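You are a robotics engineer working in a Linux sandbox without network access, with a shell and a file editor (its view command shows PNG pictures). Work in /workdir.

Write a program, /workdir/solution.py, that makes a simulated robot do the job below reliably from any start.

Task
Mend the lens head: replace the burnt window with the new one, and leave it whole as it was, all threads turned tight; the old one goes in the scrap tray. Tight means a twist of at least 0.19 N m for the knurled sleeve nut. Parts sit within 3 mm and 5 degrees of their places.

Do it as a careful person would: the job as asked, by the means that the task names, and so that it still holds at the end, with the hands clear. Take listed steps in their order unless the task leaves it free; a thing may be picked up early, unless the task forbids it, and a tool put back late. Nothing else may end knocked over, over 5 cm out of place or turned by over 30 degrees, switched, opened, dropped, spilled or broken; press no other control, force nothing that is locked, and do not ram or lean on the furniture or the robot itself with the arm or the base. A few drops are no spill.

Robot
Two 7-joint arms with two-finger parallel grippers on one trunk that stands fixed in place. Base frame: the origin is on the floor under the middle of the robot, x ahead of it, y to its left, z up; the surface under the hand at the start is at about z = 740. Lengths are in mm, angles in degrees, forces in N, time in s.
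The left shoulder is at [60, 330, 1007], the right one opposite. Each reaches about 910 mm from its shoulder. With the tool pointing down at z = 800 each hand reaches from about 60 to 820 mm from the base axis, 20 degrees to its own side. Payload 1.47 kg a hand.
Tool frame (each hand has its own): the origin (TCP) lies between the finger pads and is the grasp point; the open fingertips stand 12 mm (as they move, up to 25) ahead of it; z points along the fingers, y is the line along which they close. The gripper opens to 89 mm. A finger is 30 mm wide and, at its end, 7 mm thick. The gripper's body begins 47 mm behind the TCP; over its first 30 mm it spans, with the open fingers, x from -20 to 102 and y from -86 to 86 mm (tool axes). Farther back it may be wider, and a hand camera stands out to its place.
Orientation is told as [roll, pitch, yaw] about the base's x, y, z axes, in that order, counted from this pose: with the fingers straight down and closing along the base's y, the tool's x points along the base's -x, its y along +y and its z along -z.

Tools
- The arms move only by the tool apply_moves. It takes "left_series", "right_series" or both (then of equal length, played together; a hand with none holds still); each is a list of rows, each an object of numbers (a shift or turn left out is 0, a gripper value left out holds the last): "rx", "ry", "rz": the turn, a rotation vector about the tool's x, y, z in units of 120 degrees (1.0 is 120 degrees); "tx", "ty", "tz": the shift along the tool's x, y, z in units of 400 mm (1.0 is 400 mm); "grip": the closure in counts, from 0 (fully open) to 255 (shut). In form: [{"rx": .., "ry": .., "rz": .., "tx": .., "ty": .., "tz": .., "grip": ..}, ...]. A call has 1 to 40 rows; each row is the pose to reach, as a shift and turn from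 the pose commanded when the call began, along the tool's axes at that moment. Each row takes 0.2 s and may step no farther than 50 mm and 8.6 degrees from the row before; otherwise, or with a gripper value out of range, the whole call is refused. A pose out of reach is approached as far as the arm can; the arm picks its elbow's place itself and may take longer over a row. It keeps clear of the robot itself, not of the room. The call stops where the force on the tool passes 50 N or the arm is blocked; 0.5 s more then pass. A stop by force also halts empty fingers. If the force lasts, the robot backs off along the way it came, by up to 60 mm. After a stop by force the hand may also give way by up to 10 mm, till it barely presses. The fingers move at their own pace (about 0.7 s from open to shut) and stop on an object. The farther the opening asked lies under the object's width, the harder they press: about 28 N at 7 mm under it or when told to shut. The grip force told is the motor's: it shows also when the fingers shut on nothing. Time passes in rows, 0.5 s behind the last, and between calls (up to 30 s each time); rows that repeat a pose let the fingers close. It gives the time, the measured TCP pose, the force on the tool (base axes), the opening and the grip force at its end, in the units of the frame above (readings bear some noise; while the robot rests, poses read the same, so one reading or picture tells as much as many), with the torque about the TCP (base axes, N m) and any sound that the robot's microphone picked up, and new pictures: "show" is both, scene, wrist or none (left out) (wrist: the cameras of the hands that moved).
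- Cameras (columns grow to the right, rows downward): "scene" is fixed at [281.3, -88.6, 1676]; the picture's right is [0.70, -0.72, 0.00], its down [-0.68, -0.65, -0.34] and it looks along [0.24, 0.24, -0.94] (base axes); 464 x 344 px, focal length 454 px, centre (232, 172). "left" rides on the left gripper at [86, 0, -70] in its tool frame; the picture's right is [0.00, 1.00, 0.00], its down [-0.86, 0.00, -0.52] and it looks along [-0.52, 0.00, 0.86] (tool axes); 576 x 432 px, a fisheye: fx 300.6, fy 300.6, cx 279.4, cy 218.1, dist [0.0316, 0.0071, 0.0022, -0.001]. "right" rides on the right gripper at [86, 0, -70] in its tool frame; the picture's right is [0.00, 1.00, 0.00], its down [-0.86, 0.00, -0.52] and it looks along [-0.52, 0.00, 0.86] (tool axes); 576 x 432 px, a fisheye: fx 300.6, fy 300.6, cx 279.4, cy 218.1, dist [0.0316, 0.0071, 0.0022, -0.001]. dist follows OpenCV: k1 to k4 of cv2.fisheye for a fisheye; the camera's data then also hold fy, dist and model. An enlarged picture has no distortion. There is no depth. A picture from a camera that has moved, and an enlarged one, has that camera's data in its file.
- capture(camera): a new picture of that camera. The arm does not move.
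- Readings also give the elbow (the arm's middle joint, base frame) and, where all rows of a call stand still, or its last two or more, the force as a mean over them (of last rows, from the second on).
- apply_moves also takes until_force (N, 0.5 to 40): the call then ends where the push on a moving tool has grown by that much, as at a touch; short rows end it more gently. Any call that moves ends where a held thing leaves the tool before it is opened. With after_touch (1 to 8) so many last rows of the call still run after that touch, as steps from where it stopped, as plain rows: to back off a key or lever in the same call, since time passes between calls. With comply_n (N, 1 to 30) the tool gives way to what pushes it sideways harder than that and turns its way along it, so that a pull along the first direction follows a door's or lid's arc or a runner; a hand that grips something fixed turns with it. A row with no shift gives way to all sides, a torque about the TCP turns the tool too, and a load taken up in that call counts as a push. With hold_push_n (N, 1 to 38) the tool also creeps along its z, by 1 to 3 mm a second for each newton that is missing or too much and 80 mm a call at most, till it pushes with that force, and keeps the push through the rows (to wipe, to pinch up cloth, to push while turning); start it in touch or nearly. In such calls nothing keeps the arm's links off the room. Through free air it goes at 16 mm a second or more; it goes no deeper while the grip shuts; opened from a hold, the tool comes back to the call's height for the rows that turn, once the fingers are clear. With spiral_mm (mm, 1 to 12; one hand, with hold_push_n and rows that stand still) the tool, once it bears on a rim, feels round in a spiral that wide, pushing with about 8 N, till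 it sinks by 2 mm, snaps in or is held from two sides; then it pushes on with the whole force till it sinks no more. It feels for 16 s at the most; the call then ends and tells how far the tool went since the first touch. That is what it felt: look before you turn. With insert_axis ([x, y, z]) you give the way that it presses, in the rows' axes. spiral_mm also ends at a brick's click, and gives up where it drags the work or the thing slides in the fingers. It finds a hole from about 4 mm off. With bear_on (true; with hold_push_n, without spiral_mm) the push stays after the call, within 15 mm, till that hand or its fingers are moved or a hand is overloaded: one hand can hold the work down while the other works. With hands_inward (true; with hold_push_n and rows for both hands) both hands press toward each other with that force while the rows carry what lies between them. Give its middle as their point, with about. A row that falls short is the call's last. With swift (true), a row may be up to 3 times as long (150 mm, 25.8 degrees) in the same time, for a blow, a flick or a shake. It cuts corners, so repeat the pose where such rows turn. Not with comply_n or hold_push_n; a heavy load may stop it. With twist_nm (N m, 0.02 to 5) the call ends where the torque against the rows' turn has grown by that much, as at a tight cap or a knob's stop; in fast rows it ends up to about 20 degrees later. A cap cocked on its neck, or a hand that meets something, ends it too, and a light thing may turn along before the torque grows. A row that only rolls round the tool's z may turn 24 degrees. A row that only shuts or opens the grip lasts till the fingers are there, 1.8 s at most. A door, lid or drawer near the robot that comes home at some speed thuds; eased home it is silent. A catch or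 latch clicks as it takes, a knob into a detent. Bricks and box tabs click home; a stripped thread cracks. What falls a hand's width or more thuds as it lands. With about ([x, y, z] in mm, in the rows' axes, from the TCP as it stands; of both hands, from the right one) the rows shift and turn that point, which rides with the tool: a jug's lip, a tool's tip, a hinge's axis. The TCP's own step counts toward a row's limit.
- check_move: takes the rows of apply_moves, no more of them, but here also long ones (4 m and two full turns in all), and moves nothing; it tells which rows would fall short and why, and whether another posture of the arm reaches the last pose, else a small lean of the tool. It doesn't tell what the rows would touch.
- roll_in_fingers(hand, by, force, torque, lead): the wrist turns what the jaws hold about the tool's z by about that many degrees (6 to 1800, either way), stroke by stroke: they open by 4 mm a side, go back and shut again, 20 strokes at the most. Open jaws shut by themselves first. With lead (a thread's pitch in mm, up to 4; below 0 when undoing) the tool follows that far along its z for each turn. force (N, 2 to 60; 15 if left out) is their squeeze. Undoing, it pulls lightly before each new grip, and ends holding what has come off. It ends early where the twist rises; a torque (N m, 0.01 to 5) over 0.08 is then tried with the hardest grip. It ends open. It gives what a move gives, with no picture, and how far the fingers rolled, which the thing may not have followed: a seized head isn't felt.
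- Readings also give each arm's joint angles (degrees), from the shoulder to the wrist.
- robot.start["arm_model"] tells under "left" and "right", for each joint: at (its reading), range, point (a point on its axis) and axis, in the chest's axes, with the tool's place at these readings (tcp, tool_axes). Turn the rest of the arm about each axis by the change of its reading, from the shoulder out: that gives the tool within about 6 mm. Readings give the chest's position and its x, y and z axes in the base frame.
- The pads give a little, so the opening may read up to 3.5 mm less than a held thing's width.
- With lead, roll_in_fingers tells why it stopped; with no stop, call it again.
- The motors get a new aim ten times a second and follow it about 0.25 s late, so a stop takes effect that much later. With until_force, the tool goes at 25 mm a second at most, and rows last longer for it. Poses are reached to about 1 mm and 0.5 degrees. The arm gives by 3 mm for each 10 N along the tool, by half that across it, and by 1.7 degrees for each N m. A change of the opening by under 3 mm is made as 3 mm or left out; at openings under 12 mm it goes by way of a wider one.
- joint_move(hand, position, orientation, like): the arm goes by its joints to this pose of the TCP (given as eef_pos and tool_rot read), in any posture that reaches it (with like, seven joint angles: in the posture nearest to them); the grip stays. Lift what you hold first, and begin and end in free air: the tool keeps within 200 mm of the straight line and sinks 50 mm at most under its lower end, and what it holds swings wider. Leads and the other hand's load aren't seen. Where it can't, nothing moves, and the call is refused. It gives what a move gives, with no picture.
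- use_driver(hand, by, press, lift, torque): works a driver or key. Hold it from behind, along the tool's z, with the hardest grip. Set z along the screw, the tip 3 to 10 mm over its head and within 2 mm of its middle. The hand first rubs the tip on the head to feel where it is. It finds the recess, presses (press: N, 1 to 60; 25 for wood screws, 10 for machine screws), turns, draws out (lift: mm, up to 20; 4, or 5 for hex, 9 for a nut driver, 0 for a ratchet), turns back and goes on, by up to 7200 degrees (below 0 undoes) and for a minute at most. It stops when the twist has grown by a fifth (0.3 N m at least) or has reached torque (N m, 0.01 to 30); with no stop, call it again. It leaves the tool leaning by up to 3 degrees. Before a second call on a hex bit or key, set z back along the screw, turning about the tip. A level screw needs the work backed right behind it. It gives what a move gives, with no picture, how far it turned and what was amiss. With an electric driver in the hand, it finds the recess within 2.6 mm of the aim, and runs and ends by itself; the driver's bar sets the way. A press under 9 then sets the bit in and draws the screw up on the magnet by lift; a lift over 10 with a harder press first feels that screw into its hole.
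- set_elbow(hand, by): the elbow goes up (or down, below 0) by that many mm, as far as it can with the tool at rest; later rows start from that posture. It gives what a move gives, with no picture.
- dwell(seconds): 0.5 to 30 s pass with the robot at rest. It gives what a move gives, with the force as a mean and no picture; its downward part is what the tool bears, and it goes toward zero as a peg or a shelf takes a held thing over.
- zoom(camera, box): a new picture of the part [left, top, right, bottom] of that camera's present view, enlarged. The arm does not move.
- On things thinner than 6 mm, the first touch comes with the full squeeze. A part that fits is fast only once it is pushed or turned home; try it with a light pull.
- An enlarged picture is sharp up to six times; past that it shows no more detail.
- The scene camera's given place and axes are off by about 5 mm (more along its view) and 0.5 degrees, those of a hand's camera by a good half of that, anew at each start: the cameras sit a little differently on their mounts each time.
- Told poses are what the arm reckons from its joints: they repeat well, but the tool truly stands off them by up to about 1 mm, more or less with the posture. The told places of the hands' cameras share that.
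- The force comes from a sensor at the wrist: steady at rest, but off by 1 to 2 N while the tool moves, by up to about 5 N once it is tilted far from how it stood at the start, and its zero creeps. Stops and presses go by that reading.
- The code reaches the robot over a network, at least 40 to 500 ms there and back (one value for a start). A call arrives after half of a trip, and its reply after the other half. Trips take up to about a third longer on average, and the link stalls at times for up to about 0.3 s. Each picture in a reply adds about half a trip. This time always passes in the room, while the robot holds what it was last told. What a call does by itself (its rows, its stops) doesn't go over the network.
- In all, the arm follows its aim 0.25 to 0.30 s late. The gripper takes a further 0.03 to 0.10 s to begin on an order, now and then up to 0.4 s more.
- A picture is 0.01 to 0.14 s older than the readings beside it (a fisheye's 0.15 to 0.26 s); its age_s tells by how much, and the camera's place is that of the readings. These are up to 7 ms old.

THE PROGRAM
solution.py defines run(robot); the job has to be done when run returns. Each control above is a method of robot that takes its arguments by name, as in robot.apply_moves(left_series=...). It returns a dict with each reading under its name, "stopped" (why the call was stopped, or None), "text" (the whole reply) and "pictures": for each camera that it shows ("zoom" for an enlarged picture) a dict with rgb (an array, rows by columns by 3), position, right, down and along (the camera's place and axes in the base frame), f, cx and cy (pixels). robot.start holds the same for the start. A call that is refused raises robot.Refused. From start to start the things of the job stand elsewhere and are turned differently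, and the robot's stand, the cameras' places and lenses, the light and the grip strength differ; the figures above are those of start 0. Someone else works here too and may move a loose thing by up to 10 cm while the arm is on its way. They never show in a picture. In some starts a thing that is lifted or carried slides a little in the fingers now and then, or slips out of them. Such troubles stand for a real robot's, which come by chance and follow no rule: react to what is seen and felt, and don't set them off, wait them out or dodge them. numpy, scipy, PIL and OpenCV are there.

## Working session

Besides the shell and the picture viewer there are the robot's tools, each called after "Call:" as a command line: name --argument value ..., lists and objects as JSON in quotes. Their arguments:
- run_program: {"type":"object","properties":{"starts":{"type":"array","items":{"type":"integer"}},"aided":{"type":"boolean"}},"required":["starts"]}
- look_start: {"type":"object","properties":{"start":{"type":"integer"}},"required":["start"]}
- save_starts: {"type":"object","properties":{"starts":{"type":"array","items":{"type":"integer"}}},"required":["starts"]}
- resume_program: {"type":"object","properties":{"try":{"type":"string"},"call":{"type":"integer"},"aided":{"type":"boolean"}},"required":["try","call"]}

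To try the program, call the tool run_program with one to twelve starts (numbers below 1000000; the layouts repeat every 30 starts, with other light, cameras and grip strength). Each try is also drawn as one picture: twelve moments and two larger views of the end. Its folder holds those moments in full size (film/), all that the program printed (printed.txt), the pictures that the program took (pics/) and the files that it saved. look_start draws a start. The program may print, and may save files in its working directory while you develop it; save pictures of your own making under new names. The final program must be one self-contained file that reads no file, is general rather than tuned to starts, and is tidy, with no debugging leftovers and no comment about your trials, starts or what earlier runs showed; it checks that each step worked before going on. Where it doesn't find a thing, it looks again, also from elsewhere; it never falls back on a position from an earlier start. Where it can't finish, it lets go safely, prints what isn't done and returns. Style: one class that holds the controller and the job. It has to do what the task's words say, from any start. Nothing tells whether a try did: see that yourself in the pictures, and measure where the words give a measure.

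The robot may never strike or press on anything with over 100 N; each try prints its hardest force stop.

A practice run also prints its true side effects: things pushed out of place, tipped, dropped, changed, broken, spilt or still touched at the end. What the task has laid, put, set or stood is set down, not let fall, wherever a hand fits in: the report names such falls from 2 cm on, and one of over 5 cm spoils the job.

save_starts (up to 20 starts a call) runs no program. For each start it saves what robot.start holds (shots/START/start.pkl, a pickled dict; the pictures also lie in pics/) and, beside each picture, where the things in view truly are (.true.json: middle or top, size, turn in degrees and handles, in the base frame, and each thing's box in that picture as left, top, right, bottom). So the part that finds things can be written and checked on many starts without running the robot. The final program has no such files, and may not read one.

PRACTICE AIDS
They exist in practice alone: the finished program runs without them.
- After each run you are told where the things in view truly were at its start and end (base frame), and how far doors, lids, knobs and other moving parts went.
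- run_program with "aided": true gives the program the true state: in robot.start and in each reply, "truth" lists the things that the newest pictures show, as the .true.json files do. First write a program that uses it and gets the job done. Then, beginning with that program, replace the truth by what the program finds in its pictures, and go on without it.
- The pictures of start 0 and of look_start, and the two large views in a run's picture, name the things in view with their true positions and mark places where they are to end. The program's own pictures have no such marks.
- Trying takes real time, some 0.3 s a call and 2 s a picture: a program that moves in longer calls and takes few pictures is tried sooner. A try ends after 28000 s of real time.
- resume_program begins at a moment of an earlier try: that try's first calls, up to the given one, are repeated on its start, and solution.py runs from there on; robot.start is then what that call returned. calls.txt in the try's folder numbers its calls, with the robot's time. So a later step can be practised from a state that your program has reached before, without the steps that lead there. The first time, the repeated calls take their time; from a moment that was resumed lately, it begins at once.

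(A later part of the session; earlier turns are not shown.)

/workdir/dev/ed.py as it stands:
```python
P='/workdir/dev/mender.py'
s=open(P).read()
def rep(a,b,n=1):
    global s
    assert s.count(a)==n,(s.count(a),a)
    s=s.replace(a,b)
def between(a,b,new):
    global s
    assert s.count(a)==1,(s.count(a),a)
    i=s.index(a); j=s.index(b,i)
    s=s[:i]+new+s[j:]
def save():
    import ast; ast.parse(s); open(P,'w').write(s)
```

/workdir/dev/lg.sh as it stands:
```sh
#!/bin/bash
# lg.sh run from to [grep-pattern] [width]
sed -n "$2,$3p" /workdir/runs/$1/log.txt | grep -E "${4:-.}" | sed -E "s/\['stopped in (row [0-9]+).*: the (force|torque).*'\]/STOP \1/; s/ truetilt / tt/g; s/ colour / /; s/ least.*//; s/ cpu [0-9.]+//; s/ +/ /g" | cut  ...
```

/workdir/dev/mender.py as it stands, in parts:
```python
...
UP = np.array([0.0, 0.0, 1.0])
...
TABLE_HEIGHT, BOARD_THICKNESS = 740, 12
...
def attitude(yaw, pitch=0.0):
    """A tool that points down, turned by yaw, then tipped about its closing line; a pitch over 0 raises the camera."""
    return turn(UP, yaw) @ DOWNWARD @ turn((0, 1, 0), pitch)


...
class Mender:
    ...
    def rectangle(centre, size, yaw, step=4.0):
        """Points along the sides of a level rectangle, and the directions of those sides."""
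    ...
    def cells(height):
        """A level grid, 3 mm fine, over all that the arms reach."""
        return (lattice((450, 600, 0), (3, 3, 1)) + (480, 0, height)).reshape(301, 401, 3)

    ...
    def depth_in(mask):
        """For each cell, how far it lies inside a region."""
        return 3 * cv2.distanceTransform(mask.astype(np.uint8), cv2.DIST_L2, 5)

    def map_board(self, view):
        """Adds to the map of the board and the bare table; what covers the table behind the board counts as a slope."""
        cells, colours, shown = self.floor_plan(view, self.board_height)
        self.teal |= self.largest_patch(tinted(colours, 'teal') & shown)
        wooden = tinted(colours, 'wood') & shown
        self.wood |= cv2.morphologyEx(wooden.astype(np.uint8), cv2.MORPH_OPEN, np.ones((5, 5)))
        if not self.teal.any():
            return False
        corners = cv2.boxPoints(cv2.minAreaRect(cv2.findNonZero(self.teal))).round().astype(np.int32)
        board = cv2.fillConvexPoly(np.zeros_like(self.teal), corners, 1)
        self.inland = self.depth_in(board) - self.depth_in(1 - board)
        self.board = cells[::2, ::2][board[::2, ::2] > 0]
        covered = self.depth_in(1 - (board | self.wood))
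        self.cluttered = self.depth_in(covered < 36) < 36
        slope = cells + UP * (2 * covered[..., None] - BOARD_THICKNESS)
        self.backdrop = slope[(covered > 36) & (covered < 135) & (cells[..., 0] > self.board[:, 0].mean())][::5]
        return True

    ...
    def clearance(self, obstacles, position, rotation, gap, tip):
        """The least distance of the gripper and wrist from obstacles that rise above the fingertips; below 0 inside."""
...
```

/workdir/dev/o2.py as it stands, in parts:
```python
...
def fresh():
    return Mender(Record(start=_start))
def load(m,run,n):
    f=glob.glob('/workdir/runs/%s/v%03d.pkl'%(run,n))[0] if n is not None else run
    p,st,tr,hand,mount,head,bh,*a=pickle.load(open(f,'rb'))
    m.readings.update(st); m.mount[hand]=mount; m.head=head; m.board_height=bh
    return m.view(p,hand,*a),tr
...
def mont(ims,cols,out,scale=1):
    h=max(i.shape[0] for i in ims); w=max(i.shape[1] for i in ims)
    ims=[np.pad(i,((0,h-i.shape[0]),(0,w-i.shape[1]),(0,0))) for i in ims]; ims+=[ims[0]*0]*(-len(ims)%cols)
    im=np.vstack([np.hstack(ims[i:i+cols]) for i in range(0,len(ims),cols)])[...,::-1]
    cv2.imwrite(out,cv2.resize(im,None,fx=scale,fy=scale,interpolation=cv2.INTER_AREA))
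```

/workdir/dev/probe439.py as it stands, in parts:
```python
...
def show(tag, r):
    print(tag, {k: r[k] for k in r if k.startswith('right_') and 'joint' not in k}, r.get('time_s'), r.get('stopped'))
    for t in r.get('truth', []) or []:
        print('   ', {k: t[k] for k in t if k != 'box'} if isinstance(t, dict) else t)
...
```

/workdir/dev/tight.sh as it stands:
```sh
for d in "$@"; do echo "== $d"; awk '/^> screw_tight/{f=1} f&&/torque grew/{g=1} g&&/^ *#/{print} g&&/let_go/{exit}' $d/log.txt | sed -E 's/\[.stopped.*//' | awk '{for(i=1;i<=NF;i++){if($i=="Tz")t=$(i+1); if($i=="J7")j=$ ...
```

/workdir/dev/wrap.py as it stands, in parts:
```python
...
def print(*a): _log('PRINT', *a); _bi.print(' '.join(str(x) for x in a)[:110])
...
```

```bash
cd /workdir; cp dev/mender.py solution.py; for s in 27 50 51 52 53 54 55 56 57 59; do echo -n "$s: "; grep -E "^ *> pick" runs/048_start$s/log.txt | sed -E 's/.*tilt ([0-9.]+) hd.*m ([0-9.]+) err.*truetilt ([0-9]+).*/\1(\3)/' | tr '\n' ' '; echo; done; for s in 51 57; do n=$(grep -n "met something" runs/048_start$s/log.txt | head -1 | cut -d: -f1); echo == $s; sh dev/lg.sh 048_start$s $((n-12)) $((n)) . 210; done; for s in 56 59; do n=$(grep -n "not where" runs/048_start$s/log.txt | head -1 | cut -d: -f1); echo == $s; sh dev/lg.sh 048_start$s $((n-10)) $((n)) . 190; done
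```

```text
27: 0.3(0) 28.5(28) 0.2(0) 21.4(21) 0.3(0) 29.0(29) 0.2(0) 
50: 0.3(0) 0.4(0) 0.4(0) 0.1(0) 25.6(25) 0.4(0) 21.7(22) 
51: 0.3(0) 0.1(0) 179.8(180) 179.8(180) 89.9(90) 0.4(0) 0.2(0) 22.3(22) 
52: 0.2(0) 23.7(24) 0.1(0) 24.3(24) 0.2(0) 0.2(0) 
53: 0.1(0) 22.8(23) 0.1(0) 0.3(0) 0.2(0) 
54: 0.2(0) 24.8(25) 0.5(0) 29.0(30) 0.5(0) 28.9(29) 0.2(0) 
55: 0.2(0) 0.3(0) 27.4(27) 0.4(0) 22.9(23) 0.5(0) 25.5(26) 
56: 0.1(0) 29.7(30) 0.2(0) 24.8(25) 0.1(0) 25.2(25) 0.1(0) 
57: 0.1(0) 0.0(0) 26.9(27) 0.0(0) 25.4(25) 0.1(0) 23.5(24) 0.0(0) 179.8(180) 179.9(180) 89.8(90) 
59: 0.1(0) 21.9(22) 0.2(0) 31.2(31) 0.1(0) 21.2(21) 0.1(0) 
== 51
 #87 169.8 r 7 [637.6, -172.2, 933.5] [0.1, -24.8, 30.2] F [-0.1, 0.6, 0.4] Tz -0.04 gap 70.0 J7 133.8 el 1269 
 #88 171.6 r 5 [638.2, -172.2, 798.7] [-0.1, -25.2, 29.9] F [-0.2, 0.7, 0.4] Tz -0.04 gap 70.0 J7 113.3 el 1223 
 #89 172.8 r 1 g91 [638.0, -172.1, 799.2] [-0.1, -25.2, 29.9] F [-0.2, 0.7, 0.5] Tz -0.03 gap 57.0 J7 113.3 el 1223 
 > behold (right, <new [ 643. -168.9 758.7] tilt 179.8 hd -9 m 0.90 err [-1. 0. -0.8] tt180>, ())
 recognise view19 <new [ 643. -169.7 759.3] tilt 179.8 hd -82 m 0.78 err [-1. -0.8 -0.2] tt180> True
 < behold = <new [ 643. -169.7 759.3] tilt 179.8 hd -82 m 0.78 err [-1. -0.8 -0.2] tt180>
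 > behold (right, <new [ 643. -169.7 759.3] tilt 179.8 hd -82 m 0.78 err [-1. -0.8 -0.2] tt180>, ())
 recognise view20 <new [ 642.9 -169.8 759.3] tilt 179.8 hd -77 m 0.78 err [-1.1 -0.8 -0.2] tt180> True
 < behold = <new [ 642.9 -169.8 759.3] tilt 179.8 hd -77 m 0.78 err [-1.1 -0.8 -0.2] tt180>
 < line_up = (grasp(yaw 30 pitch -25->65 end False depth 12 open 57 cost 75), <new [ 642.9 -169.8 759.3] tilt 179.8 hd -77 m 0.78 err [-1.1 -0.8 -0.2] tt180>)
 > close_in (right, <new [ 642.9 -169.8 759.3] tilt 179.8 hd -77 m 0.78 err [-1.1 -0.8 -0.2] tt180>, grasp(yaw 30 pitch -25->65 end False depth 12 open 57 cost 75))
 #92 176.5 r 7 [636.7, -172.2, 777.2] [-0.3, -25.5, 30.0] F [-1.3, 1.1, 1.9] Tz -0.01 gap 56.7 J7 109.1 el 1214 STOP row 7 
PRINT Taking stock again: the fingers met something on the way to the new window
== 57
 #242 418.5 r 6 [556.9, -206.1, 932.5] [0.0, -24.8, -9.9] F [0.0, 0.4, 0.2] Tz -0.02 gap 70.0 J7 -134.5 el 1301 
 #243 420.1 r 5 [556.5, -206.5, 800.2] [0.1, -24.9, -9.9] F [-0.4, 0.0, 0.8] Tz 0.0 gap 70.0 J7 -123.7 el 1273 leaflet [662 21 873] t0
 #244 421.1 r 1 g91 [557.3, -205.9, 800.7] [0.2, -24.9, -10.3] F [-0.9, 0.7, 1.7] Tz 0.05 gap 57.2 J7 -123.3 el 1272 leaflet [664 20 873] t0
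 > behold (right, <new [ 563.5 -207.7 759.1] tilt 179.8 hd 14 m 0.93 err [ 0.6 -0.7 -0.4] tt180>, ())
 recognise view55 <new [ 563.6 -208.4 758.9] tilt 179.9 hd 116 m 0.83 err [ 0.6 -1.4 -0.6] tt180> True
 < behold = <new [ 563.6 -208.4 758.9] tilt 179.9 hd 116 m 0.83 err [ 0.6 -1.4 -0.6] tt180>
 > behold (right, <new [ 563.6 -208.4 758.9] tilt 179.9 hd 116 m 0.83 err [ 0.6 -1.4 -0.6] tt180>, ())
 recognise view56 <new [ 563.9 -209. 759.1] tilt 179.9 hd 143 m 0.83 err [ 0.9 -1.9 -0.4] tt180> True
 < behold = <new [ 563.9 -209. 759.1] tilt 179.9 hd 143 m 0.83 err [ 0.9 -1.9 -0.4] tt180>
 < line_up = (grasp(yaw -10 pitch -25->65 end False depth 12 open 57 cost 68), <new [ 563.9 -209. 759.1] tilt 179.9 hd 143 m 0.83 err [ 0.9 -1.9 -0.4] tt180>)
 > close_in (right, <new [ 563.9 -209. 759.1] tilt 179.9 hd 143 m 0.83 err [ 0.9 -1.9 -0.4] tt180>, grasp(yaw -10 pitch -25->65 end False depth 12 open 57 cost 68))
 #247 423.1 r 7 [557.2, -207.4, 790.0] [0.5, -25.1, -10.4] F [0.0, 0.3, -0.2] Tz -0.02 gap 57.2 J7 -121.9 el 1267 STOP row 5 leaflet [669 21 873] t0
PRINT Taking stock again: the fingers met something on the way to the new window
== 56
 < plan_grasp (right, <new [ 607.5 -270.5 747.8] tilt 24.8 hd -0 m 0.83 err [ 0.5 2.5 -0.6] tt25>) = grasp(yaw -4 pitch 0->-25 end False depth 12 open 57 cost 19)
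 #120 207.4 r 7 [621.7, -271.7, 932.4] [-0.1, 0.2, -4.4] F [0.0, 0.2, 0.0] Tz 0.01 gap 70.5 J7 -167.2 el 1263 
 #121 208.9 r 4 [622.6, -271.0, 816.5] [-0.1, -0.2, -3.9] F [0.1, 0.2, -0.1] Tz 0.0 gap 70.5 J7 -166.0 el 1238 new [ 626 -331 750] t1
 #122 210.0 r 1 g91 [622.6, -271.1, 816.5] [-0.1, -0.2, -3.9] F [0.1, 0.3, -0.1] Tz 0.0 gap 57.2 J7 -166.0 el 1238 new [ 627 -370 750] t0
 > behold (right, <new [ 607.5 -270.5 747.8] tilt 24.8 hd -0 m 0.83 err [-15.5 99.5 7.8] tt0>, ())
 recognise view29 <new [ 610.8 -263.5 758.3] tilt 25.2 hd -3 m 0.11 err [-12.1 106.2 18.3] tt0> False
 recognise view30 <new [ 636.7 -289.1 775.6] tilt 144.6 hd 179 m 0.21 err [ 4.2 81. 35.6] tt0> False
 > identify (view31, new, [ 611.5 -270.5 756.4], 739.2, (<body+neck+burnt+ring+nozzle+nut [ 517.6 -117.9 751.9] tilt 0.0 hd 0 m 0.00>))
 recognise view31 <new [ 615.9 -262.6 759.9] tilt 0.0 hd -9 m 0.18 err [-11.1 107.4 19.9] tt0> False
 recognise view31 <new [ 619. -267.1 757.3] tilt 84.1 hd 91 m 0.29 err [ -8.2 112.4 17.3] tt0> False
PRINT Taking stock again: the new window is not where it was
== 59
 #59 102.9 r 10 [313.2, -413.8, 933.0] [0.0, 0.1, -89.6] F [0.0, 0.1, -0.2] Tz 0.01 gap 69.9 J7 -68.9 el 1171 
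 #60 104.4 r 4 [314.2, -413.9, 816.2] [-0.2, -0.3, -89.7] F [0.3, 0.0, 0.1] Tz 0.0 gap 69.9 J7 -65.0 el 1194 new [ 256 -413 751] t0
 #61 105.5 r 1 g91 [314.2, -413.7, 815.2] [-0.1, -0.3, -89.7] F [-0.2, -0.2, -0.2] Tz 0.01 gap 57.1 J7 -64.9 el 1195 new [ 231 -412 750] t0
 > behold (right, <new [ 314.1 -400.5 747.5] tilt 21.9 hd -90 m 0.79 err [83.1 8. 7.5] tt0>, ())
 recognise view14 <new [ 301. -407.6 746.2] tilt 20.6 hd -85 m 0.06 err [70.2 1.1 6.2] tt0> False
 recognise view15 <new [ 285.8 -362.5 755.6] tilt 19.3 hd -84 m 0.15 err [55.1 46.3 15.6] tt0> True
 > identify (view16, new, [ 314.1 -404. 756.3], 739.9, (<body+neck+burnt+ring+nozzle+nut [416.7 -69.8 751.9] tilt 0.0 hd 0 m 0.00>))
 recognise view16 <new [ 329.2 -396.1 768.9] tilt 180.0 hd -39 m 0.07 err [98.2 15.9 28.9] tt0> False
 recognise view16 <new [ 294.1 -407. 762.2] tilt 90.6 hd 1 m 0.19 err [72.6 5.1 22.2] tt0> True
 recognise view16 <new [ 321.6 -382.3 767. ] tilt 65.7 hd -90 m 0.35 err [90.6 21. 27. ] tt0> True
PRINT Taking stock again: the new window is not where it was
```

```bash
cd /workdir/dev; cat > t29.py <<'EOF'
from o2 import *
import sys
def wides(run,upto=999):
    for f in sorted(glob.glob(f'/workdir/runs/{run}/v*.pkl'))[:upto]:
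        p=pickle.load(open(f,'rb'))
        if p[0].get('model')=='fisheye': yield int(f[-7:-4])
def plan(m,tr):
    im=np.zeros((301,401,3),np.uint8); im[m.wood>0]=(60,50,20); im[m.inland>0]=(20,70,70)
    o=m.cells(0)[0,0]
    for p in m.backdrop:
        i,j=((p-o)[:2]/3+.5).astype(int); h=p[2]-740; cv2.circle(im,(j,i),1,(int(min(255,60+h*.8)),int(max(0,200-h)),40),-1)
    t=tr.get('lens head leaflet')
    if t:
        P,_=m.rectangle(np.array(t['centre'],float),t['size'][:2],t['yaw'],2.)
        for p in P:
            i,j=((p-o)[:2]/3+.5).astype(int)
            if 0<=i<301 and 0<=j<401: im[i,j]=255
    return im[::-1,::-1].copy()
ims=[]
for run,upto in (('048_start57',55),('048_start27',8),('048_start50',8),('048_start56',8),('048_start51',8),('046_start257',8)):
    m=fresh()
    for n in wides(run,upto):
        v,tr=load(m,run,n)
        if v.position[2]>1000: m.map_board(v)
    ims.append(plan(m,tr))
    if run=='048_start57':
        for pos,R in (((557.2,-207.4,790),attitude(-10,-25)),((557.2,-207.4,775),attitude(-10,-25)),((563,-208,775),attitude(0,0)),((499,-195,779),attitude(-30,0)),((499,-195,779),attitude(0,0))):
            print(pos,'clearance %.1f'%m.clearance(m.backdrop,np.array(pos,float),R,57,25),len(m.backdrop))
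mont(ims,3,'/workdir/pics/show.png',1.3)
EOF
python t29.py; cp ../pics/show.png ../pics/before.png; cp mender.py mender_v11.py; python - <<'EOF'
from ed import *
rep('''        covered = self.depth_in(1 - (board | self.wood))
        self.cluttered = self.depth_in(covered < 36) < 36
        slope = cells + UP * (2 * covered[..., None] - BOARD_THICKNESS)
        self.backdrop = slope[(covered > 36) & (covered < 135) & (cells[..., 0] > self.board[:, 0].mean())][::5]
''','''        self.cluttered = self.depth_in(self.depth_in(1 - (board | self.wood)) < 36) < 36
        behind = self.cluttered & (cells[..., 0] > self.board[:, 0].mean())
        rise = 6 * np.cumsum(behind, axis=0)
        self.backdrop = (cells + UP * (rise[..., None] - BOARD_THICKNESS))[behind & (rise < 270)][::7]
''')
save()
EOF
python t29.py; python -c "
from PIL import Image
a,b=Image.open('/workdir/pics/before.png'),Image.open('/workdir/pics/show.png')
o=Image.new('RGB',(a.size[0],a.size[1]*2)); o.paste(a,(0,0)); o.paste(b,(0,a.size[1])); o.save('/workdir/pics/show.png')"
```

```text
(557.2, -207.4, 790) clearance 7.3 3790
(557.2, -207.4, 775) clearance 13.6 3790
(563, -208, 775) clearance -2.0 3790
(499, -195, 779) clearance 20.8 3790
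(499, -195, 779) clearance 52.2 3790
(557.2, -207.4, 790) clearance -3.7 2214
(557.2, -207.4, 775) clearance -6.1 2214
(563, -208, 775) clearance -8.0 2214
(499, -195, 779) clearance 18.4 2214
(499, -195, 779) clearance 38.1 2214
```

View /workdir/pics/show.png

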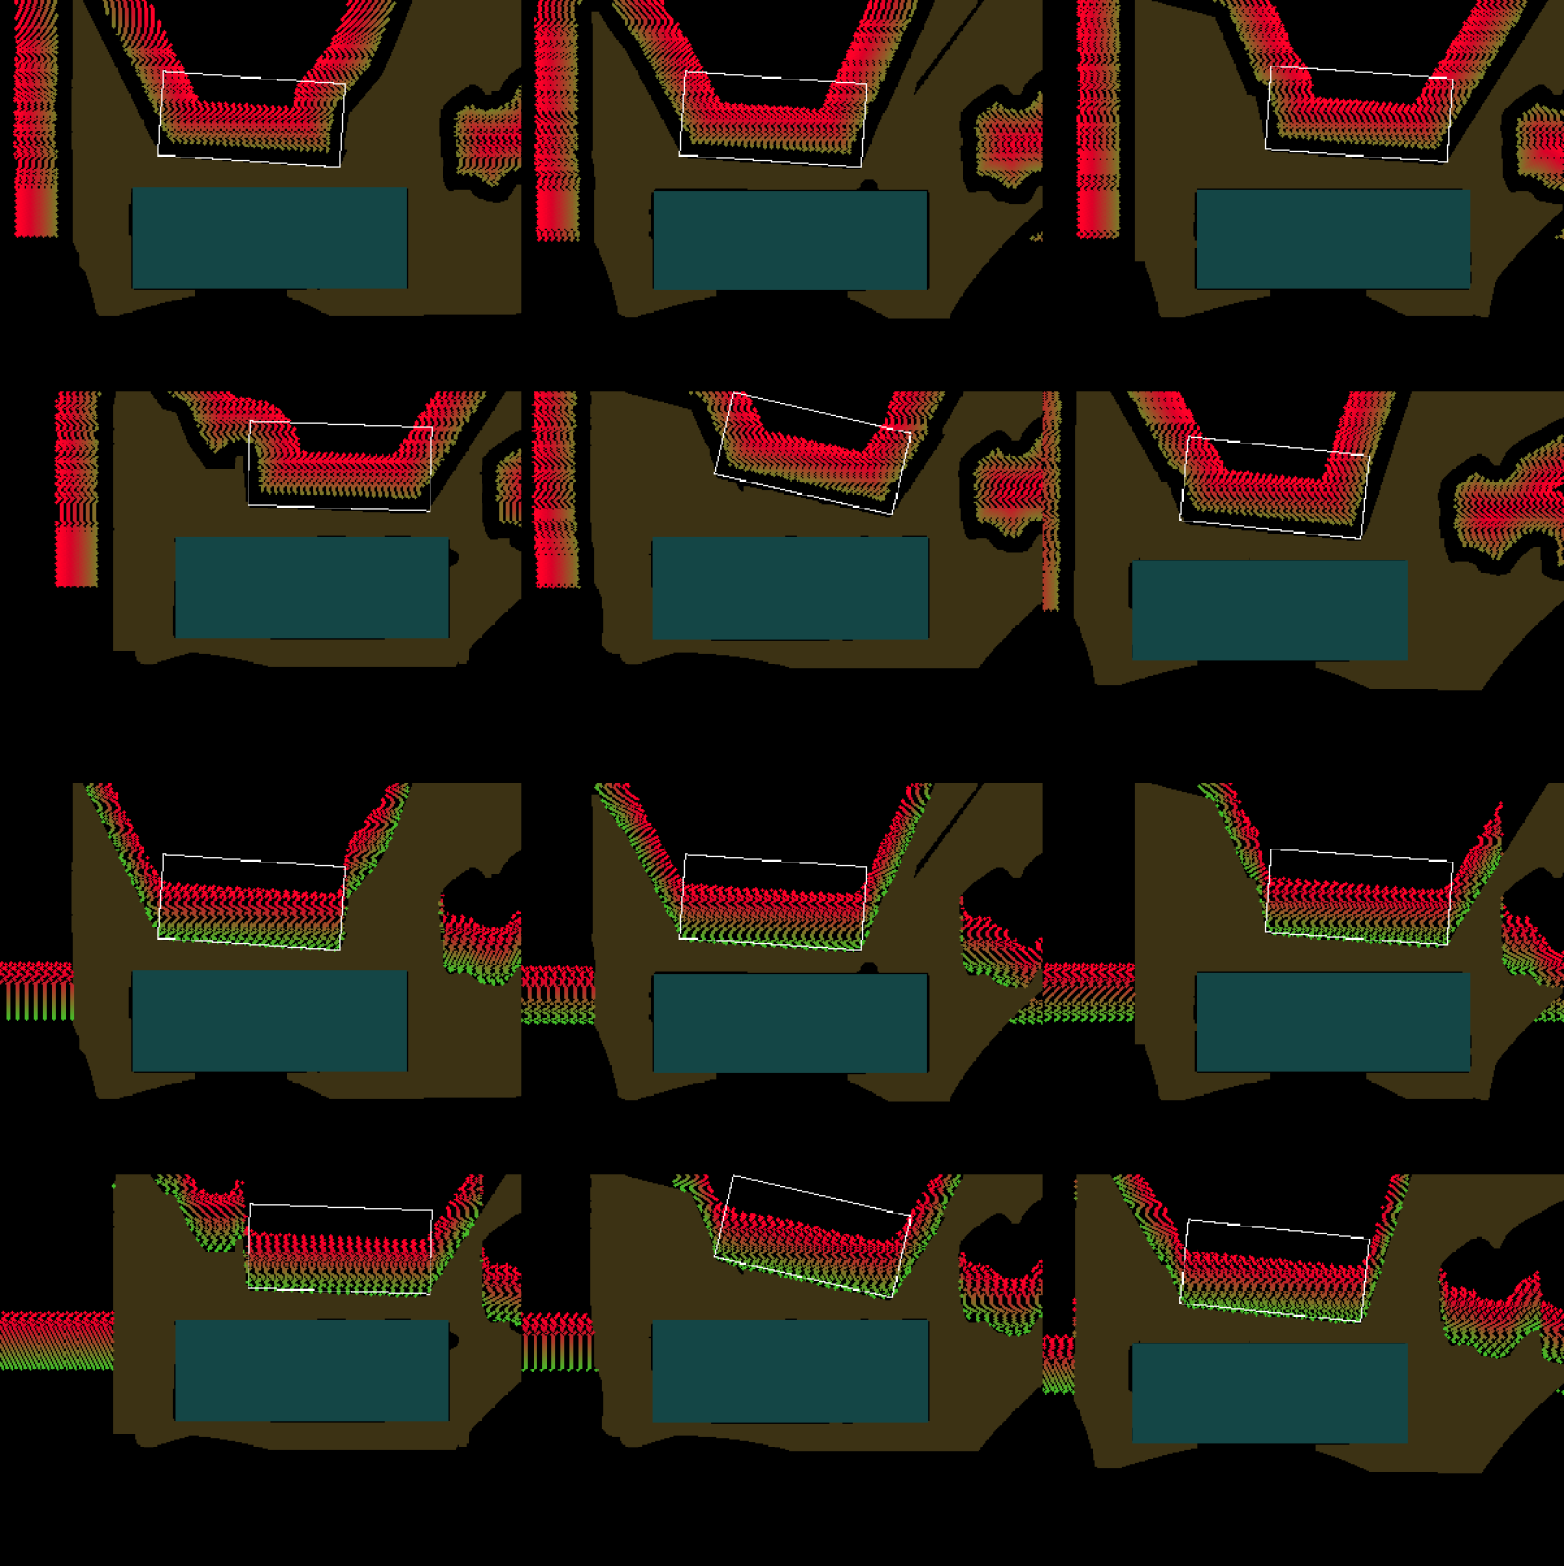

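```bash
cd /workdir; ls dev | head -100; diff dev/mender.py dev/mender_v11.py; diff -q solution.py dev/mender_v11.py; cat dev/build.sh
```

```text
aided.py
base.py
build.sh
c1.py
c2.py
c3.py
core0.py
ed.py
exp1.py
glass.pkl
hough.py
lg.sh
mender.py
mender_v1.py
mender_v10.py
mender_v11.py
mender_v2.py
mender_v3.py
mender_v4.py
mender_v5.py
mender_v6.py
mender_v7.py
mender_v8.py
mender_v9.py
mont.py
o2.py
off.py
old_aided_solution.py
probe439.py
refine.py
refine2.py
s1.py
scen.py
scen2.py
scen3.py
scen4.py
scen5.py
scen6.py
scen7.py
scen8.py
scen9.py
show.py
t1.py
t10.py
t11.py
t12.py
t13.py
t14.py
t15.py
t2.py
t27.py
t28.py
t29.py
t3.py
t4.py
t5.py
t6.py
t7.py
t8.py
t9.py
tight.sh
u1.py
vis.py
wrap.py
xb.sh
z1.py
z2.py
504,507c504,507
<         self.cluttered = self.depth_in(self.depth_in(1 - (board | self.wood)) < 36) < 36
<         behind = self.cluttered & (cells[..., 0] > self.board[:, 0].mean())
<         rise = 6 * np.cumsum(behind, axis=0)
<         self.backdrop = (cells + UP * (rise[..., None] - BOARD_THICKNESS))[behind & (rise < 270)][::7]
---
>         covered = self.depth_in(1 - (board | self.wood))
>         self.cluttered = self.depth_in(covered < 36) < 36
>         slope = cells + UP * (2 * covered[..., None] - BOARD_THICKNESS)
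>         self.backdrop = slope[(covered > 36) & (covered < 135) & (cells[..., 0] > self.board[:, 0].mean())][::5]
#!/bin/bash
# build.sh [scenario file]
cd /workdir/dev; python - "$@" <<'PY'
import sys,ast
w=open('wrap.py').read()
if len(sys.argv)>1: w=w.replace('#SCENARIO',open(sys.argv[1]).read())
s=open('mender.py').read()+w; ast.parse(s); open('../solution.py','w').write(s)
PY
```

```bash
cd /workdir; sed -n 1,420p dev/mender.py
```

```text
"""Replaces the burnt window of a lens head with the new one and screws the head together again.

Every part is round, so it is found by fitting its outline to the edges in a hand camera's picture.
Lengths are in mm and angles in degrees; poses are in the base frame unless said otherwise.
"""
from types import SimpleNamespace as Record

import cv2
import numpy as np
from scipy.spatial.transform import Rotation

UP = np.array([0.0, 0.0, 1.0])
DOWNWARD = np.diag([-1.0, 1.0, -1.0])
SIDE = {'left': 1, 'right': -1}
SHOULDER = {hand: np.array([60.0, 330.0 * side, 1007.0]) for hand, side in SIDE.items()}
EASY_YAW = {'left': 55, 'right': -30}
REST_POSTURE = [36, -49, -29, 135, -22, 90, -115]

# Half cross-sections of the parts, as (radius, height over the part's foot).
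SOCKET = [(11.9, 6.7), (15.3, 6.7), (15.3, 0.8), (16.1, 0), (20.5, 0)]
WINDOW = [(0, 13.5), (11.9, 13.5), *SOCKET, (20.4, 12.8), (15, 13), (15, 17.6), (13.6, 19), (11.9, 19), (11.9, 16),
          (0, 16)]
OUTLINE = {
    'body': [(0, 15.2), (29.9, 15.2), (29.9, 55.5), (28, 57.5), (0, 57.5)],
    'neck': [(0, 0), (20.5, 0), (20.5, 15.5), (15, 15.5), (15, 20.1), (13.6, 21.5), (11.7, 21.5), (0, 21.5)],
    'burnt': WINDOW,
    'new': WINDOW,
    'ring': [*SOCKET, (20.5, 12), (15, 12), (15, 16.6), (13.6, 18), (11.9, 18)],
    'nozzle': [*SOCKET, (20.5, 9.4), (19.5, 10.5), (15, 10.5), (7, 36), (3.8, 36)],
    'nut': [(16, 46), (21.7, 46), (21.7, 0), (26.9, 0), (26.9, 49.4), (25.4, 51), (16, 51)],
}
# From a part's foot up to the foot of the next one on the head; the tight nut reaches down over the others.
RISE = {'body': 57.5, 'neck': 15.5, 'burnt': 13, 'new': 13, 'ring': 12, 'nozzle': -35, 'nut': 51}
# From a part's foot up to the middle of the wall that the fingers take.
WAIST = {'burnt': 6.5, 'new': 6.5, 'ring': 6, 'nozzle': 5, 'nut': 28}
NAME = {'burnt': 'burnt window', 'new': 'new window', 'ring': 'air ring', 'nozzle': 'copper nozzle',
        'nut': 'sleeve nut'}
PAIR = ('ring', 'nozzle')
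TABLE_HEIGHT, BOARD_THICKNESS = 740, 12
PLATE = (130, 100, 15)
TRAY, TRAY_FLOOR = (110, 100, 28), 4
THREAD_PITCH, THREAD_LENGTH, STROKE, TIGHT = 1.5, 6.0, 300, 0.29

# Colours, as the lowest and highest (hue, saturation, value).
TINT = {
    'teal': ((160, 0.14, 0.15), (200, 0.5, 1)),
    'wood': ((26, 0.25, 0.35), (44, 0.56, 1)),
    'yellow': ((39, 0.6, 0.25), (62, 1, 1)),
    'blue': ((203, 0.15, 0.08), (242, 1, 1)),
    'purple': ((235, 0.2, 0), (300, 1, 1)),
    'red': ((-20, 0.33, 0.06), (13, 1, 1)),
    'copper': ((13, 0.5, 0.08), (33, 1, 1)),
    'black': ((-60, 0, 0), (300, 0.45, 0.3)),
    'dull': ((-60, 0, 0.1), (300, 0.42, 1)),
    'grey': ((-60, 0, 0.25), (300, 0.17, 1)),
    'soot': ((15, 0, 0.1), (150, 0.45, 0.55)),
    'brown': ((15, 0.12, 0.12), (55, 0.6, 0.8)),
    'clear': ((160, 0.06, 0.2), (228, 0.5, 1)),
}
# The colours of each part's wall and glass, and the colour that gives it away from afar.
WALL = {'body': 'blue', 'neck': 'dull', 'burnt': 'dull', 'new': 'dull', 'ring': 'red', 'nozzle': 'copper',
        'nut': 'black'}
GLASS = {'neck': 'purple', 'burnt': 'brown', 'new': 'clear'}
TELLTALE = {'burnt': 'soot', 'new': 'grey', 'ring': 'red', 'nozzle': 'copper', 'nut': 'black'}
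FAINT_MATCH, GOOD_MATCH, CLEAR_MATCH = 0.42, 0.58, 0.68


def unit(vector):
    return vector / (np.linalg.norm(vector, axis=-1, keepdims=True) + 1e-12)


def turn(axis, degrees):
    return Rotation.from_rotvec(np.asarray(axis, float) * degrees, degrees=True).as_matrix()


def wrap(degrees):
    return (degrees + 180) % 360 - 180


def heading(vector):
    return np.degrees(np.arctan2(vector[1], vector[0]))


def angle_between(a, b):
    return np.degrees(np.arccos(np.clip(a @ b, -1, 1)))


def apart(a, b):
    """Distance as seen from above."""
    return np.linalg.norm((a - b)[..., :2], axis=-1)


def frame_of(axis):
    side = unit(np.cross(axis, (1, 0, 0) if abs(axis[0]) < 0.8 else (0, 1, 0)))
    return np.column_stack([side, np.cross(axis, side), axis])


def lattice(reaches, steps):
    ticks = [np.arange(-(reach // step), reach // step + 1) * step for reach, step in zip(reaches, steps)]
    return np.stack(np.meshgrid(*ticks, indexing='ij'), -1).reshape(-1, len(ticks))


def attitude(yaw, pitch=0.0):
    """A tool that points down, turned by yaw, then tipped about its closing line; a pitch over 0 raises the camera."""
    return turn(UP, yaw) @ DOWNWARD @ turn((0, 1, 0), pitch)


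def yaw_of(rotation):
    return heading(rotation[:, 1]) - 90


def fingertip(gap):
    """How far the fingertips stand ahead of the TCP."""
    return float(np.interp(gap, (30, 40, 47, 54, 68, 89), (24.7, 24.4, 23.1, 22.1, 19.6, 12.2)))


def counts(gap):
    return int(np.clip((88.8 - gap) / 0.348, 0, 255))


def tinted(rgb, tint):
    hsv = cv2.cvtColor(rgb.reshape(1, -1, 3).astype(np.float32) / 255, cv2.COLOR_RGB2HSV).reshape(rgb.shape)
    hsv[..., 0] = (hsv[..., 0] + 60) % 360 - 60
    return np.all((hsv >= TINT[tint][0]) & (hsv <= TINT[tint][1]), axis=-1)


def sample(image, pixels):
    flat = pixels.reshape(-1, 2).astype(np.float32)
    places = np.resize(flat, (len(flat) // 1024 + 1, 1024, 2))
    values = cv2.remap(image, places, None, cv2.INTER_LINEAR).reshape(-1, image.shape[2])
    return values[:len(flat)].reshape(*pixels.shape[:-1], image.shape[2])


class Mender:
    """The controller and the job. A step whose check fails raises an error; the job then takes stock and goes on."""

    def __init__(self, robot):
        self.robot = robot
        self.readings = dict(robot.start)
        self.models, self.lens = {}, {}
        self.mount = {hand: np.zeros(3) for hand in SIDE}
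        self.calibrated = set()
        self.hand = None
        self.board_height = TABLE_HEIGHT + BOARD_THICKNESS
        self.head = self.plate = self.tray = None
        self.teal, self.wood = np.zeros((2, *self.cells(0).shape[:2]), np.uint8)
        self.inland = self.cluttered = None
        self.board = self.backdrop = np.zeros((0, 3))
        self.window = 'burnt'
        self.stack = self.chain('nut')
        self.top = self.askew = self.load = self.grip = None
        self.loose = {}
        self.scrapped = self.tight = self.fell_in = False
        self.troubles, self.blocked, self.foiled = [], [], []

    # ------------------------------------------------------------------ shapes

    @staticmethod
    def body(parts, foot, axis=UP):
        """Parts that sit on one another, with the place of the lowest one's foot and their axis."""
        return Record(parts=tuple(parts), foot=np.array(foot, float), axis=unit(np.array(axis, float)), match=0.0)

    def model(self, parts):
        """The creases, the flanks and the filled cross-section of parts that sit on one another."""
        if parts not in self.models:
            solid = np.zeros((640, 128), np.uint8)
            corners, flanks, base = set(), [], 0.0
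            for index, part in enumerate(parts):
                outline = np.array(OUTLINE[part], float) + (0, base)
                cv2.fillPoly(solid, [np.round(outline * 4 + (0, 16)).astype(np.int32)], 1)
                corners |= {(r, z) for r, z in outline if r > 0}
                for a, b in zip(outline, np.roll(outline, -1, 0)):
                    count = int(np.linalg.norm(b - a) / 1.5) if a[0] + b[0] else 0
                    normal = unit(np.array([b[1] - a[1], a[0] - b[0]]))
                    flanks += [(*(a + (b - a) * (k + 0.5) / count), *normal, index) for k in range(count)]
                base += RISE[part]
            creases = [(r, z, angle) for r, z in sorted(corners)
                       for angle in np.linspace(0, 2 * np.pi, int(r * 3) + 16, endpoint=False)]
            radius, height = np.max(list(corners), axis=0)
            self.models[parts] = Record(solid=cv2.erode(solid, np.ones((3, 3))) > 0, creases=np.array(creases),
                                        flanks=np.array(flanks), radius=radius, height=height,
                                        extent=np.hypot(radius, height / 2))
        return self.models[parts]

    def centre(self, body):
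        return body.foot + body.axis * self.model(body.parts).height / 2

    def centred(self, parts, centre, axis):
        return self.body(parts, centre - axis * self.model(parts).height / 2, axis)

    def flipped(self, body):
        return self.centred(body.parts, self.centre(body), -body.axis)

    def hull(self, body):
        """Points on a body's creases; its outermost points are among them."""
        r, z, angle = self.model(body.parts).creases.T
        return np.column_stack([r * np.cos(angle), r * np.sin(angle), z]) @ frame_of(body.axis).T + body.foot

    def skin(self, body):
        """Points spread over a body's surface, with their normals, radii and the index of their part."""
        frame = frame_of(body.axis)
        r, z, outward, upward, index = np.repeat(self.model(body.parts).flanks, 20, axis=0).T
        cos, sin = np.cos(np.arange(len(r)) * 0.32), np.sin(np.arange(len(r)) * 0.32)
        points = np.column_stack([r * cos, r * sin, z]) @ frame.T + body.foot
        return points, np.column_stack([outward * cos, outward * sin, upward]) @ frame.T, r, index

    def chain(self, top):
        """The parts of the head from its body up to this one."""
        order = ('body', 'neck', top if top in ('burnt', 'new') else self.window, 'ring', 'nozzle', 'nut')
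        return order[:order.index(top) + 1]

    def seated(self, parts):
        """These parts in their place on the head."""
        return self.body(parts, self.head + UP * sum(RISE[part] for part in self.chain(parts[0])[:-1]))

    @staticmethod
    def finger_boxes(gap, tip):
        inner = gap / 2
        boxes = [((-15, inner, tip - 30), (15, inner + 8, tip)), ((-18, inner, -47), (18, inner + 30, tip - 30))]
        return boxes + [((low[0], -high[1], low[2]), (high[0], -low[1], high[2])) for low, high in boxes]

    @staticmethod
    def rectangle(centre, size, yaw, step=4.0):
        """Points along the sides of a level rectangle, and the directions of those sides."""
        points, tangents = [], []
        for length, width, way in (size[0], size[1], yaw), (size[1], size[0], yaw + 90):
            along, across = turn(UP, way).T[:2]
            for offset in (-width / 2, width / 2):
                ticks = lattice((length / 2,), (step,))
                points.append(centre + offset * across + ticks * along)
                tangents.append(np.ones_like(ticks) * along)
        return np.vstack(points), np.vstack(tangents)

    # ------------------------------------------------------------------ pictures

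    def view(self, picture, hand, distance=np.inf):
        """A picture of things this far off, ready for matching: its camera, log brightness and the way of its edges."""
        position, rotation = self.pose(hand)
        smooth = max(1.0, 0.25 * picture['f'] / distance)
        shade = cv2.GaussianBlur(np.log(picture['rgb'].astype(np.float32) + 25), (0, 0), smooth)
        gx, gy = cv2.Sobel(shade, cv2.CV_32F, 1, 0) / 8, cv2.Sobel(shade, cv2.CV_32F, 0, 1) / 8
        tensor = np.dstack([(gx * gx - gy * gy).sum(2), (2 * gx * gy).sum(2), (gx * gx + gy * gy).sum(2)])
        tensor = cv2.GaussianBlur(tensor, (0, 0), 0.8 * smooth)
        noise = 4 * float(np.median(tensor[..., 2])) + 1e-4 / smooth ** 2
        return Record(picture=picture, colour=cv2.blur(picture['rgb'], (3, 3)), shade=shade, noise=noise ** 0.5,
                      grain={0: tensor[..., :2] / (tensor[..., 2:] + noise)},
                      eye=picture['position'] + rotation @ self.mount[hand],
                      axes=np.array([picture[key] for key in ('right', 'down', 'along')]),
                      position=position, rotation=rotation, gap=self.gap(hand))

    def look(self, hand, centre=None, radius=None):
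        """The hand camera's whole view, or an enlarged one of the ball round a point."""
        if centre is None or hand not in self.lens:
            self.lens[hand] = self.view(self.call('capture', camera=hand)['pictures'][hand], hand)
        lens = self.lens[hand]
        if centre is None:
            return lens
        position, rotation = self.pose(hand)
        target = lens.position + lens.rotation @ rotation.T @ (centre - position)
        size = np.array(lens.shade.shape[1::-1])
        distance = np.linalg.norm(target - lens.eye)
        half = np.clip(lens.picture['f'] * np.arcsin(min(radius / distance, 1)), 40, 150)
        middle = np.clip(self.project(lens, target), half + 1, size - half - 1)
        box = [int(edge) for edge in (*(middle - half), *(middle + half))]
        return self.view(self.call('zoom', camera=hand, box=box)['pictures']['zoom'], hand, distance)

    @staticmethod
    def project(view, points):
        picture, local = view.picture, (points - view.eye) @ view.axes.T
        if picture.get('model') == 'fisheye':
            radial = np.linalg.norm(local[..., :2], axis=-1) + 1e-9
            angle = np.minimum(np.arctan2(radial, local[..., 2]), 1.5)
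            scale = angle * np.polyval([*picture['dist'][::-1], 1], angle ** 2) / radial
        else:
            scale = 1 / np.maximum(local[..., 2], 1.0)
        focal = (picture['f'], picture.get('fy', picture['f']))
        return local[..., :2] * scale[..., None] * focal + (picture['cx'], picture['cy'])

    def magnification(self, view, point):
        """Pixels for each mm at this point."""
        across = frame_of(unit(point - view.eye)).T[:2]
        return np.linalg.norm(self.project(view, point + across) - self.project(view, point), axis=1).mean()

    @staticmethod
    def along_sight(view, point, height):
        """Where the line of sight through a point passes this height."""
        return view.eye + (point - view.eye) * (height - view.eye[2]) / (point[..., 2:] - view.eye[2])

    def in_frame(self, view, points):
        pixels = self.project(view, points)
        return np.all((pixels > 3) & (pixels < np.array(view.shade.shape[1::-1]) - 4), axis=1)

    def in_sight(self, view, points, bodies):
        """Which points lie in the picture, hidden neither by the gripper nor by these bodies."""
        seen = self.in_frame(view, points)
        eye, rays = (view.eye - view.position) @ view.rotation, (points - view.eye) @ view.rotation + 1e-9
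        gripper = [*self.finger_boxes(view.gap, fingertip(view.gap)), ((-20, -86, -77), (40, 86, -47))]
        for low, high in np.array(gripper):
            cuts = np.sort([(low - 0.7 - eye) / rays, (high + 0.7 - eye) / rays], axis=0)
            seen &= (cuts[0].max(1) > np.minimum(cuts[1].min(1), 1)) | (cuts[1].min(1) < 0)
        for body in bodies:
            model, frame = self.model(body.parts), frame_of(body.axis)
            start = (points - body.foot) @ frame
            way = unit((view.eye - body.foot) @ frame - start)
            nearest = ((UP * model.height / 2 - start) * way).sum(1)
            passing = np.linalg.norm(start + way * nearest[:, None] - UP * model.height / 2, axis=1)
            near = seen & (passing < model.extent)
            lengths = np.maximum(nearest[near] - model.extent, 0.6)[:, None] + np.arange(0, 2 * model.extent, 1.3)
            x, y, z = (start[near, k, None] + way[near, k, None] * lengths for k in range(3))
            column = np.minimum(np.sqrt(x * x + y * y) * 4 + 0.5, 127).astype(int)
            seen[near] = ~model.solid[np.clip(z * 4 + 16.5, 0, 639).astype(int), column].any(1)
        return seen

    def contour(self, view, body, cover=(), thin=1):
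        """Points and directions of those creases and silhouettes of a body that a view shows."""
        model, frame = self.model(body.parts), frame_of(body.axis)
        r, z, angle = model.creases[::thin].T
        points = [np.column_stack([r * np.cos(angle), r * np.sin(angle), z])]
        tangents = [np.column_stack([-np.sin(angle), np.cos(angle), 0 * z])]
        eye = (view.eye - body.foot) @ frame
        r, z, outward, upward, _ = model.flanks[model.flanks[:, 2] > 0.1][::thin].T
        cosine = (r - upward * (eye[2] - z) / outward) / (np.hypot(*eye[:2]) + 1e-9)
        for side in (-1, 1):
            angle = np.arctan2(eye[1], eye[0]) + side * np.arccos(np.clip(cosine, -1, 1))
            cos, sin, grazed = np.cos(angle), np.sin(angle), abs(cosine) < 1
            points.append(np.column_stack([r * cos, r * sin, z])[grazed])
            tangents.append(np.column_stack([-upward * cos, -upward * sin, outward])[grazed])
        points, tangents = np.vstack(points) @ frame.T + body.foot, np.vstack(tangents) @ frame.T
        seen = self.in_sight(view, points, [body, *cover])
        return points[seen], tangents[seen]

    def agreement(self, view, points, tangents, shifts=np.zeros((1, 3)), blur=0.0):
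        """How well the picture's edges follow a contour's bends at each shift, from -1 to 1; plain stripes give 0."""
        if len(points) < 20:
            return np.zeros(len(shifts))
        sigma = round(2 * blur * self.magnification(view, points.mean(0))) / 2
        if sigma not in view.grain:
            view.grain[sigma] = cv2.GaussianBlur(view.grain[0], (0, 0), sigma)
        x, y = unit(self.project(view, points + 0.3 * tangents) - self.project(view, points)).T
        ways = np.column_stack([y * y - x * x, -2 * x * y])
        ways -= ways.mean(0)
        grain = sample(view.grain[sigma], self.project(view, points + shifts[:, None]))
        return (grain * ways).sum((1, 2)) / max((ways ** 2).sum(), 0.4 * len(ways))

    def nearest_edges(self, view, pixels, normals, span):
        """For each pixel, the way along its normal to the likeliest edge within span, and how clear that edge is."""
        steps = np.arange(-np.ceil(span) - 1, np.ceil(span) + 1.1, 0.5)
        strip = sample(view.shade, pixels[:, None] + steps[:, None] * normals[:, None])
        slope, steps = np.linalg.norm(strip[:, 2:] - strip[:, :-2], axis=2), steps[2:-2]
        before, here, after = slope[:, :-2], slope[:, 1:-1], slope[:, 2:]
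        merit = (here >= before) * (here > after) * here / (here + 3 * view.noise) * np.exp(-(steps / span) ** 2)
        best = np.arange(len(pixels)), merit.argmax(1)
        bend = np.maximum(2 * here[best] - before[best] - after[best], 1e-9)
        offsets = steps[best[1]] + np.clip(0.25 * (after[best] - before[best]) / bend, -0.3, 0.3)
        return offsets, (merit[best] > 0) * here[best] ** 2 / (here[best] ** 2 + 4 * view.noise ** 2)

    def fit(self, view, guess, cover, lean):
        """Pulls a body onto the edges of a view; its axis may give by about lean degrees."""
        body, scale = self.body(guess.parts, guess.foot, guess.axis), self.magnification(view, self.centre(guess))
        stiffness = 1 / np.radians(max(lean, 1e-3))
        prior = np.diag([0.05, 0.05, 0.05, stiffness, stiffness])
        for reach in (2.0, 1.6, 1.2, 0.9, 0.7, 0.5, 0.5):
            points, tangents = self.contour(view, body, cover)
            if len(points) < 40:
                return body
            pixels, centre, across = self.project(view, points), self.centre(body), frame_of(body.axis)[:, :2]
            normals = unit(self.project(view, points + 0.3 * tangents) - pixels)[:, ::-1] * (1, -1)
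            offsets, trust = self.nearest_edges(view, pixels, normals, np.clip(reach * scale, 2, 30))
            pull = np.column_stack([((self.project(view, points + 0.1 * way) - pixels) * normals).sum(1)
                                    for way in np.eye(3)])
            design = np.hstack([pull, np.cross(points - centre, pull) @ across]) / (0.1 * scale)
            back, change = np.r_[0, 0, 0, np.cross(body.axis, guess.axis) @ across * stiffness], np.zeros(5)
            for _ in range(4):
                weights = 2.5 * np.sqrt(trust) / (1 + ((offsets / scale - design @ change) / (0.3 * reach)) ** 2)
                change = np.linalg.lstsq(np.vstack([design * weights[:, None], prior]),
                                         np.r_[offsets / scale * weights, back], rcond=None)[0]
            axis = Rotation.from_rotvec(across @ change[3:]).apply(body.axis)
            body = self.centred(body.parts, centre + change[:3], axis)
        framed = self.in_frame(view, self.hull(body)).mean()
        body.match = float(self.agreement(view, *self.contour(view, body, cover))[0] * min(framed / 0.6, 1))
        return body

    def best_fit(self, view, guesses, reach, depth, lean=0.0, cover=()):
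        """The best fit near any of the guesses: within reach across the view, depth along it and lean degrees."""
        step, seeds = max(1.0, reach / 10), []
        for guess in guesses:
            centre = self.centre(guess)
            sight = frame_of(unit(centre - view.eye))
            offsets = lattice((reach, reach, depth), (step, step, 3 * step))
            for tilt in lattice((lean, lean), (9, 9)):
                axis = turn(frame_of(guess.axis)[:, :2] @ tilt, 1) @ guess.axis
                contour = self.contour(view, self.centred(guess.parts, centre, axis), cover, thin=3)
                scores = self.agreement(view, *contour, offsets @ sight.T, 0.35 * step)
                for _ in range(3):
                    best = offsets[scores.argmax()]
                    seeds.append((scores.max(), self.centred(guess.parts, centre + sight @ best, axis)))
                    scores[np.linalg.norm((offsets - best) / (1, 1, 3), axis=1) < 1.5 * step] = -1
        seeds.sort(key=lambda seed: -seed[0])
        fits = [self.fit(view, seed, cover, lean) for _, seed in seeds[:4 + len(seeds) // 10]]
        found = max(fits, key=lambda body: body.match)
        return self.better(found, self.fit(view, found, cover, lean))

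    def right_colours(self, view, body, cover):
        """Whether each part's wall has its colour, and no glass has more of another glass's colour than of its own.

        Glass that is seen aslant takes on the colour of its surroundings, so it does not count.
        """
        points, normals, radii, index = self.skin(body)
        facing = (unit(view.eye - points) * normals).sum(1)
        seen = facing > 0.35
        seen[seen] = self.in_sight(view, points[seen], [body, *cover])
        colours = sample(view.colour, self.project(view, points))
        for k, part in enumerate(body.parts):
            wall = seen & (index == k) & ((radii > 13) | (part == body.parts[-1] and part not in GLASS))
            glass = seen & (facing > 0.53) & (index == k) & (radii > 4.5) & (radii < 10.5)
            if wall.sum() >= 12 and tinted(colours[wall], WALL[part]).mean() < 0.35:
                return False
            if part in GLASS and glass.sum() >= 12:
                shares = {owner: tinted(colours[glass], tint).mean() for owner, tint in GLASS.items()}
                if shares[part] < max(shares.values()) - 0.1:
```

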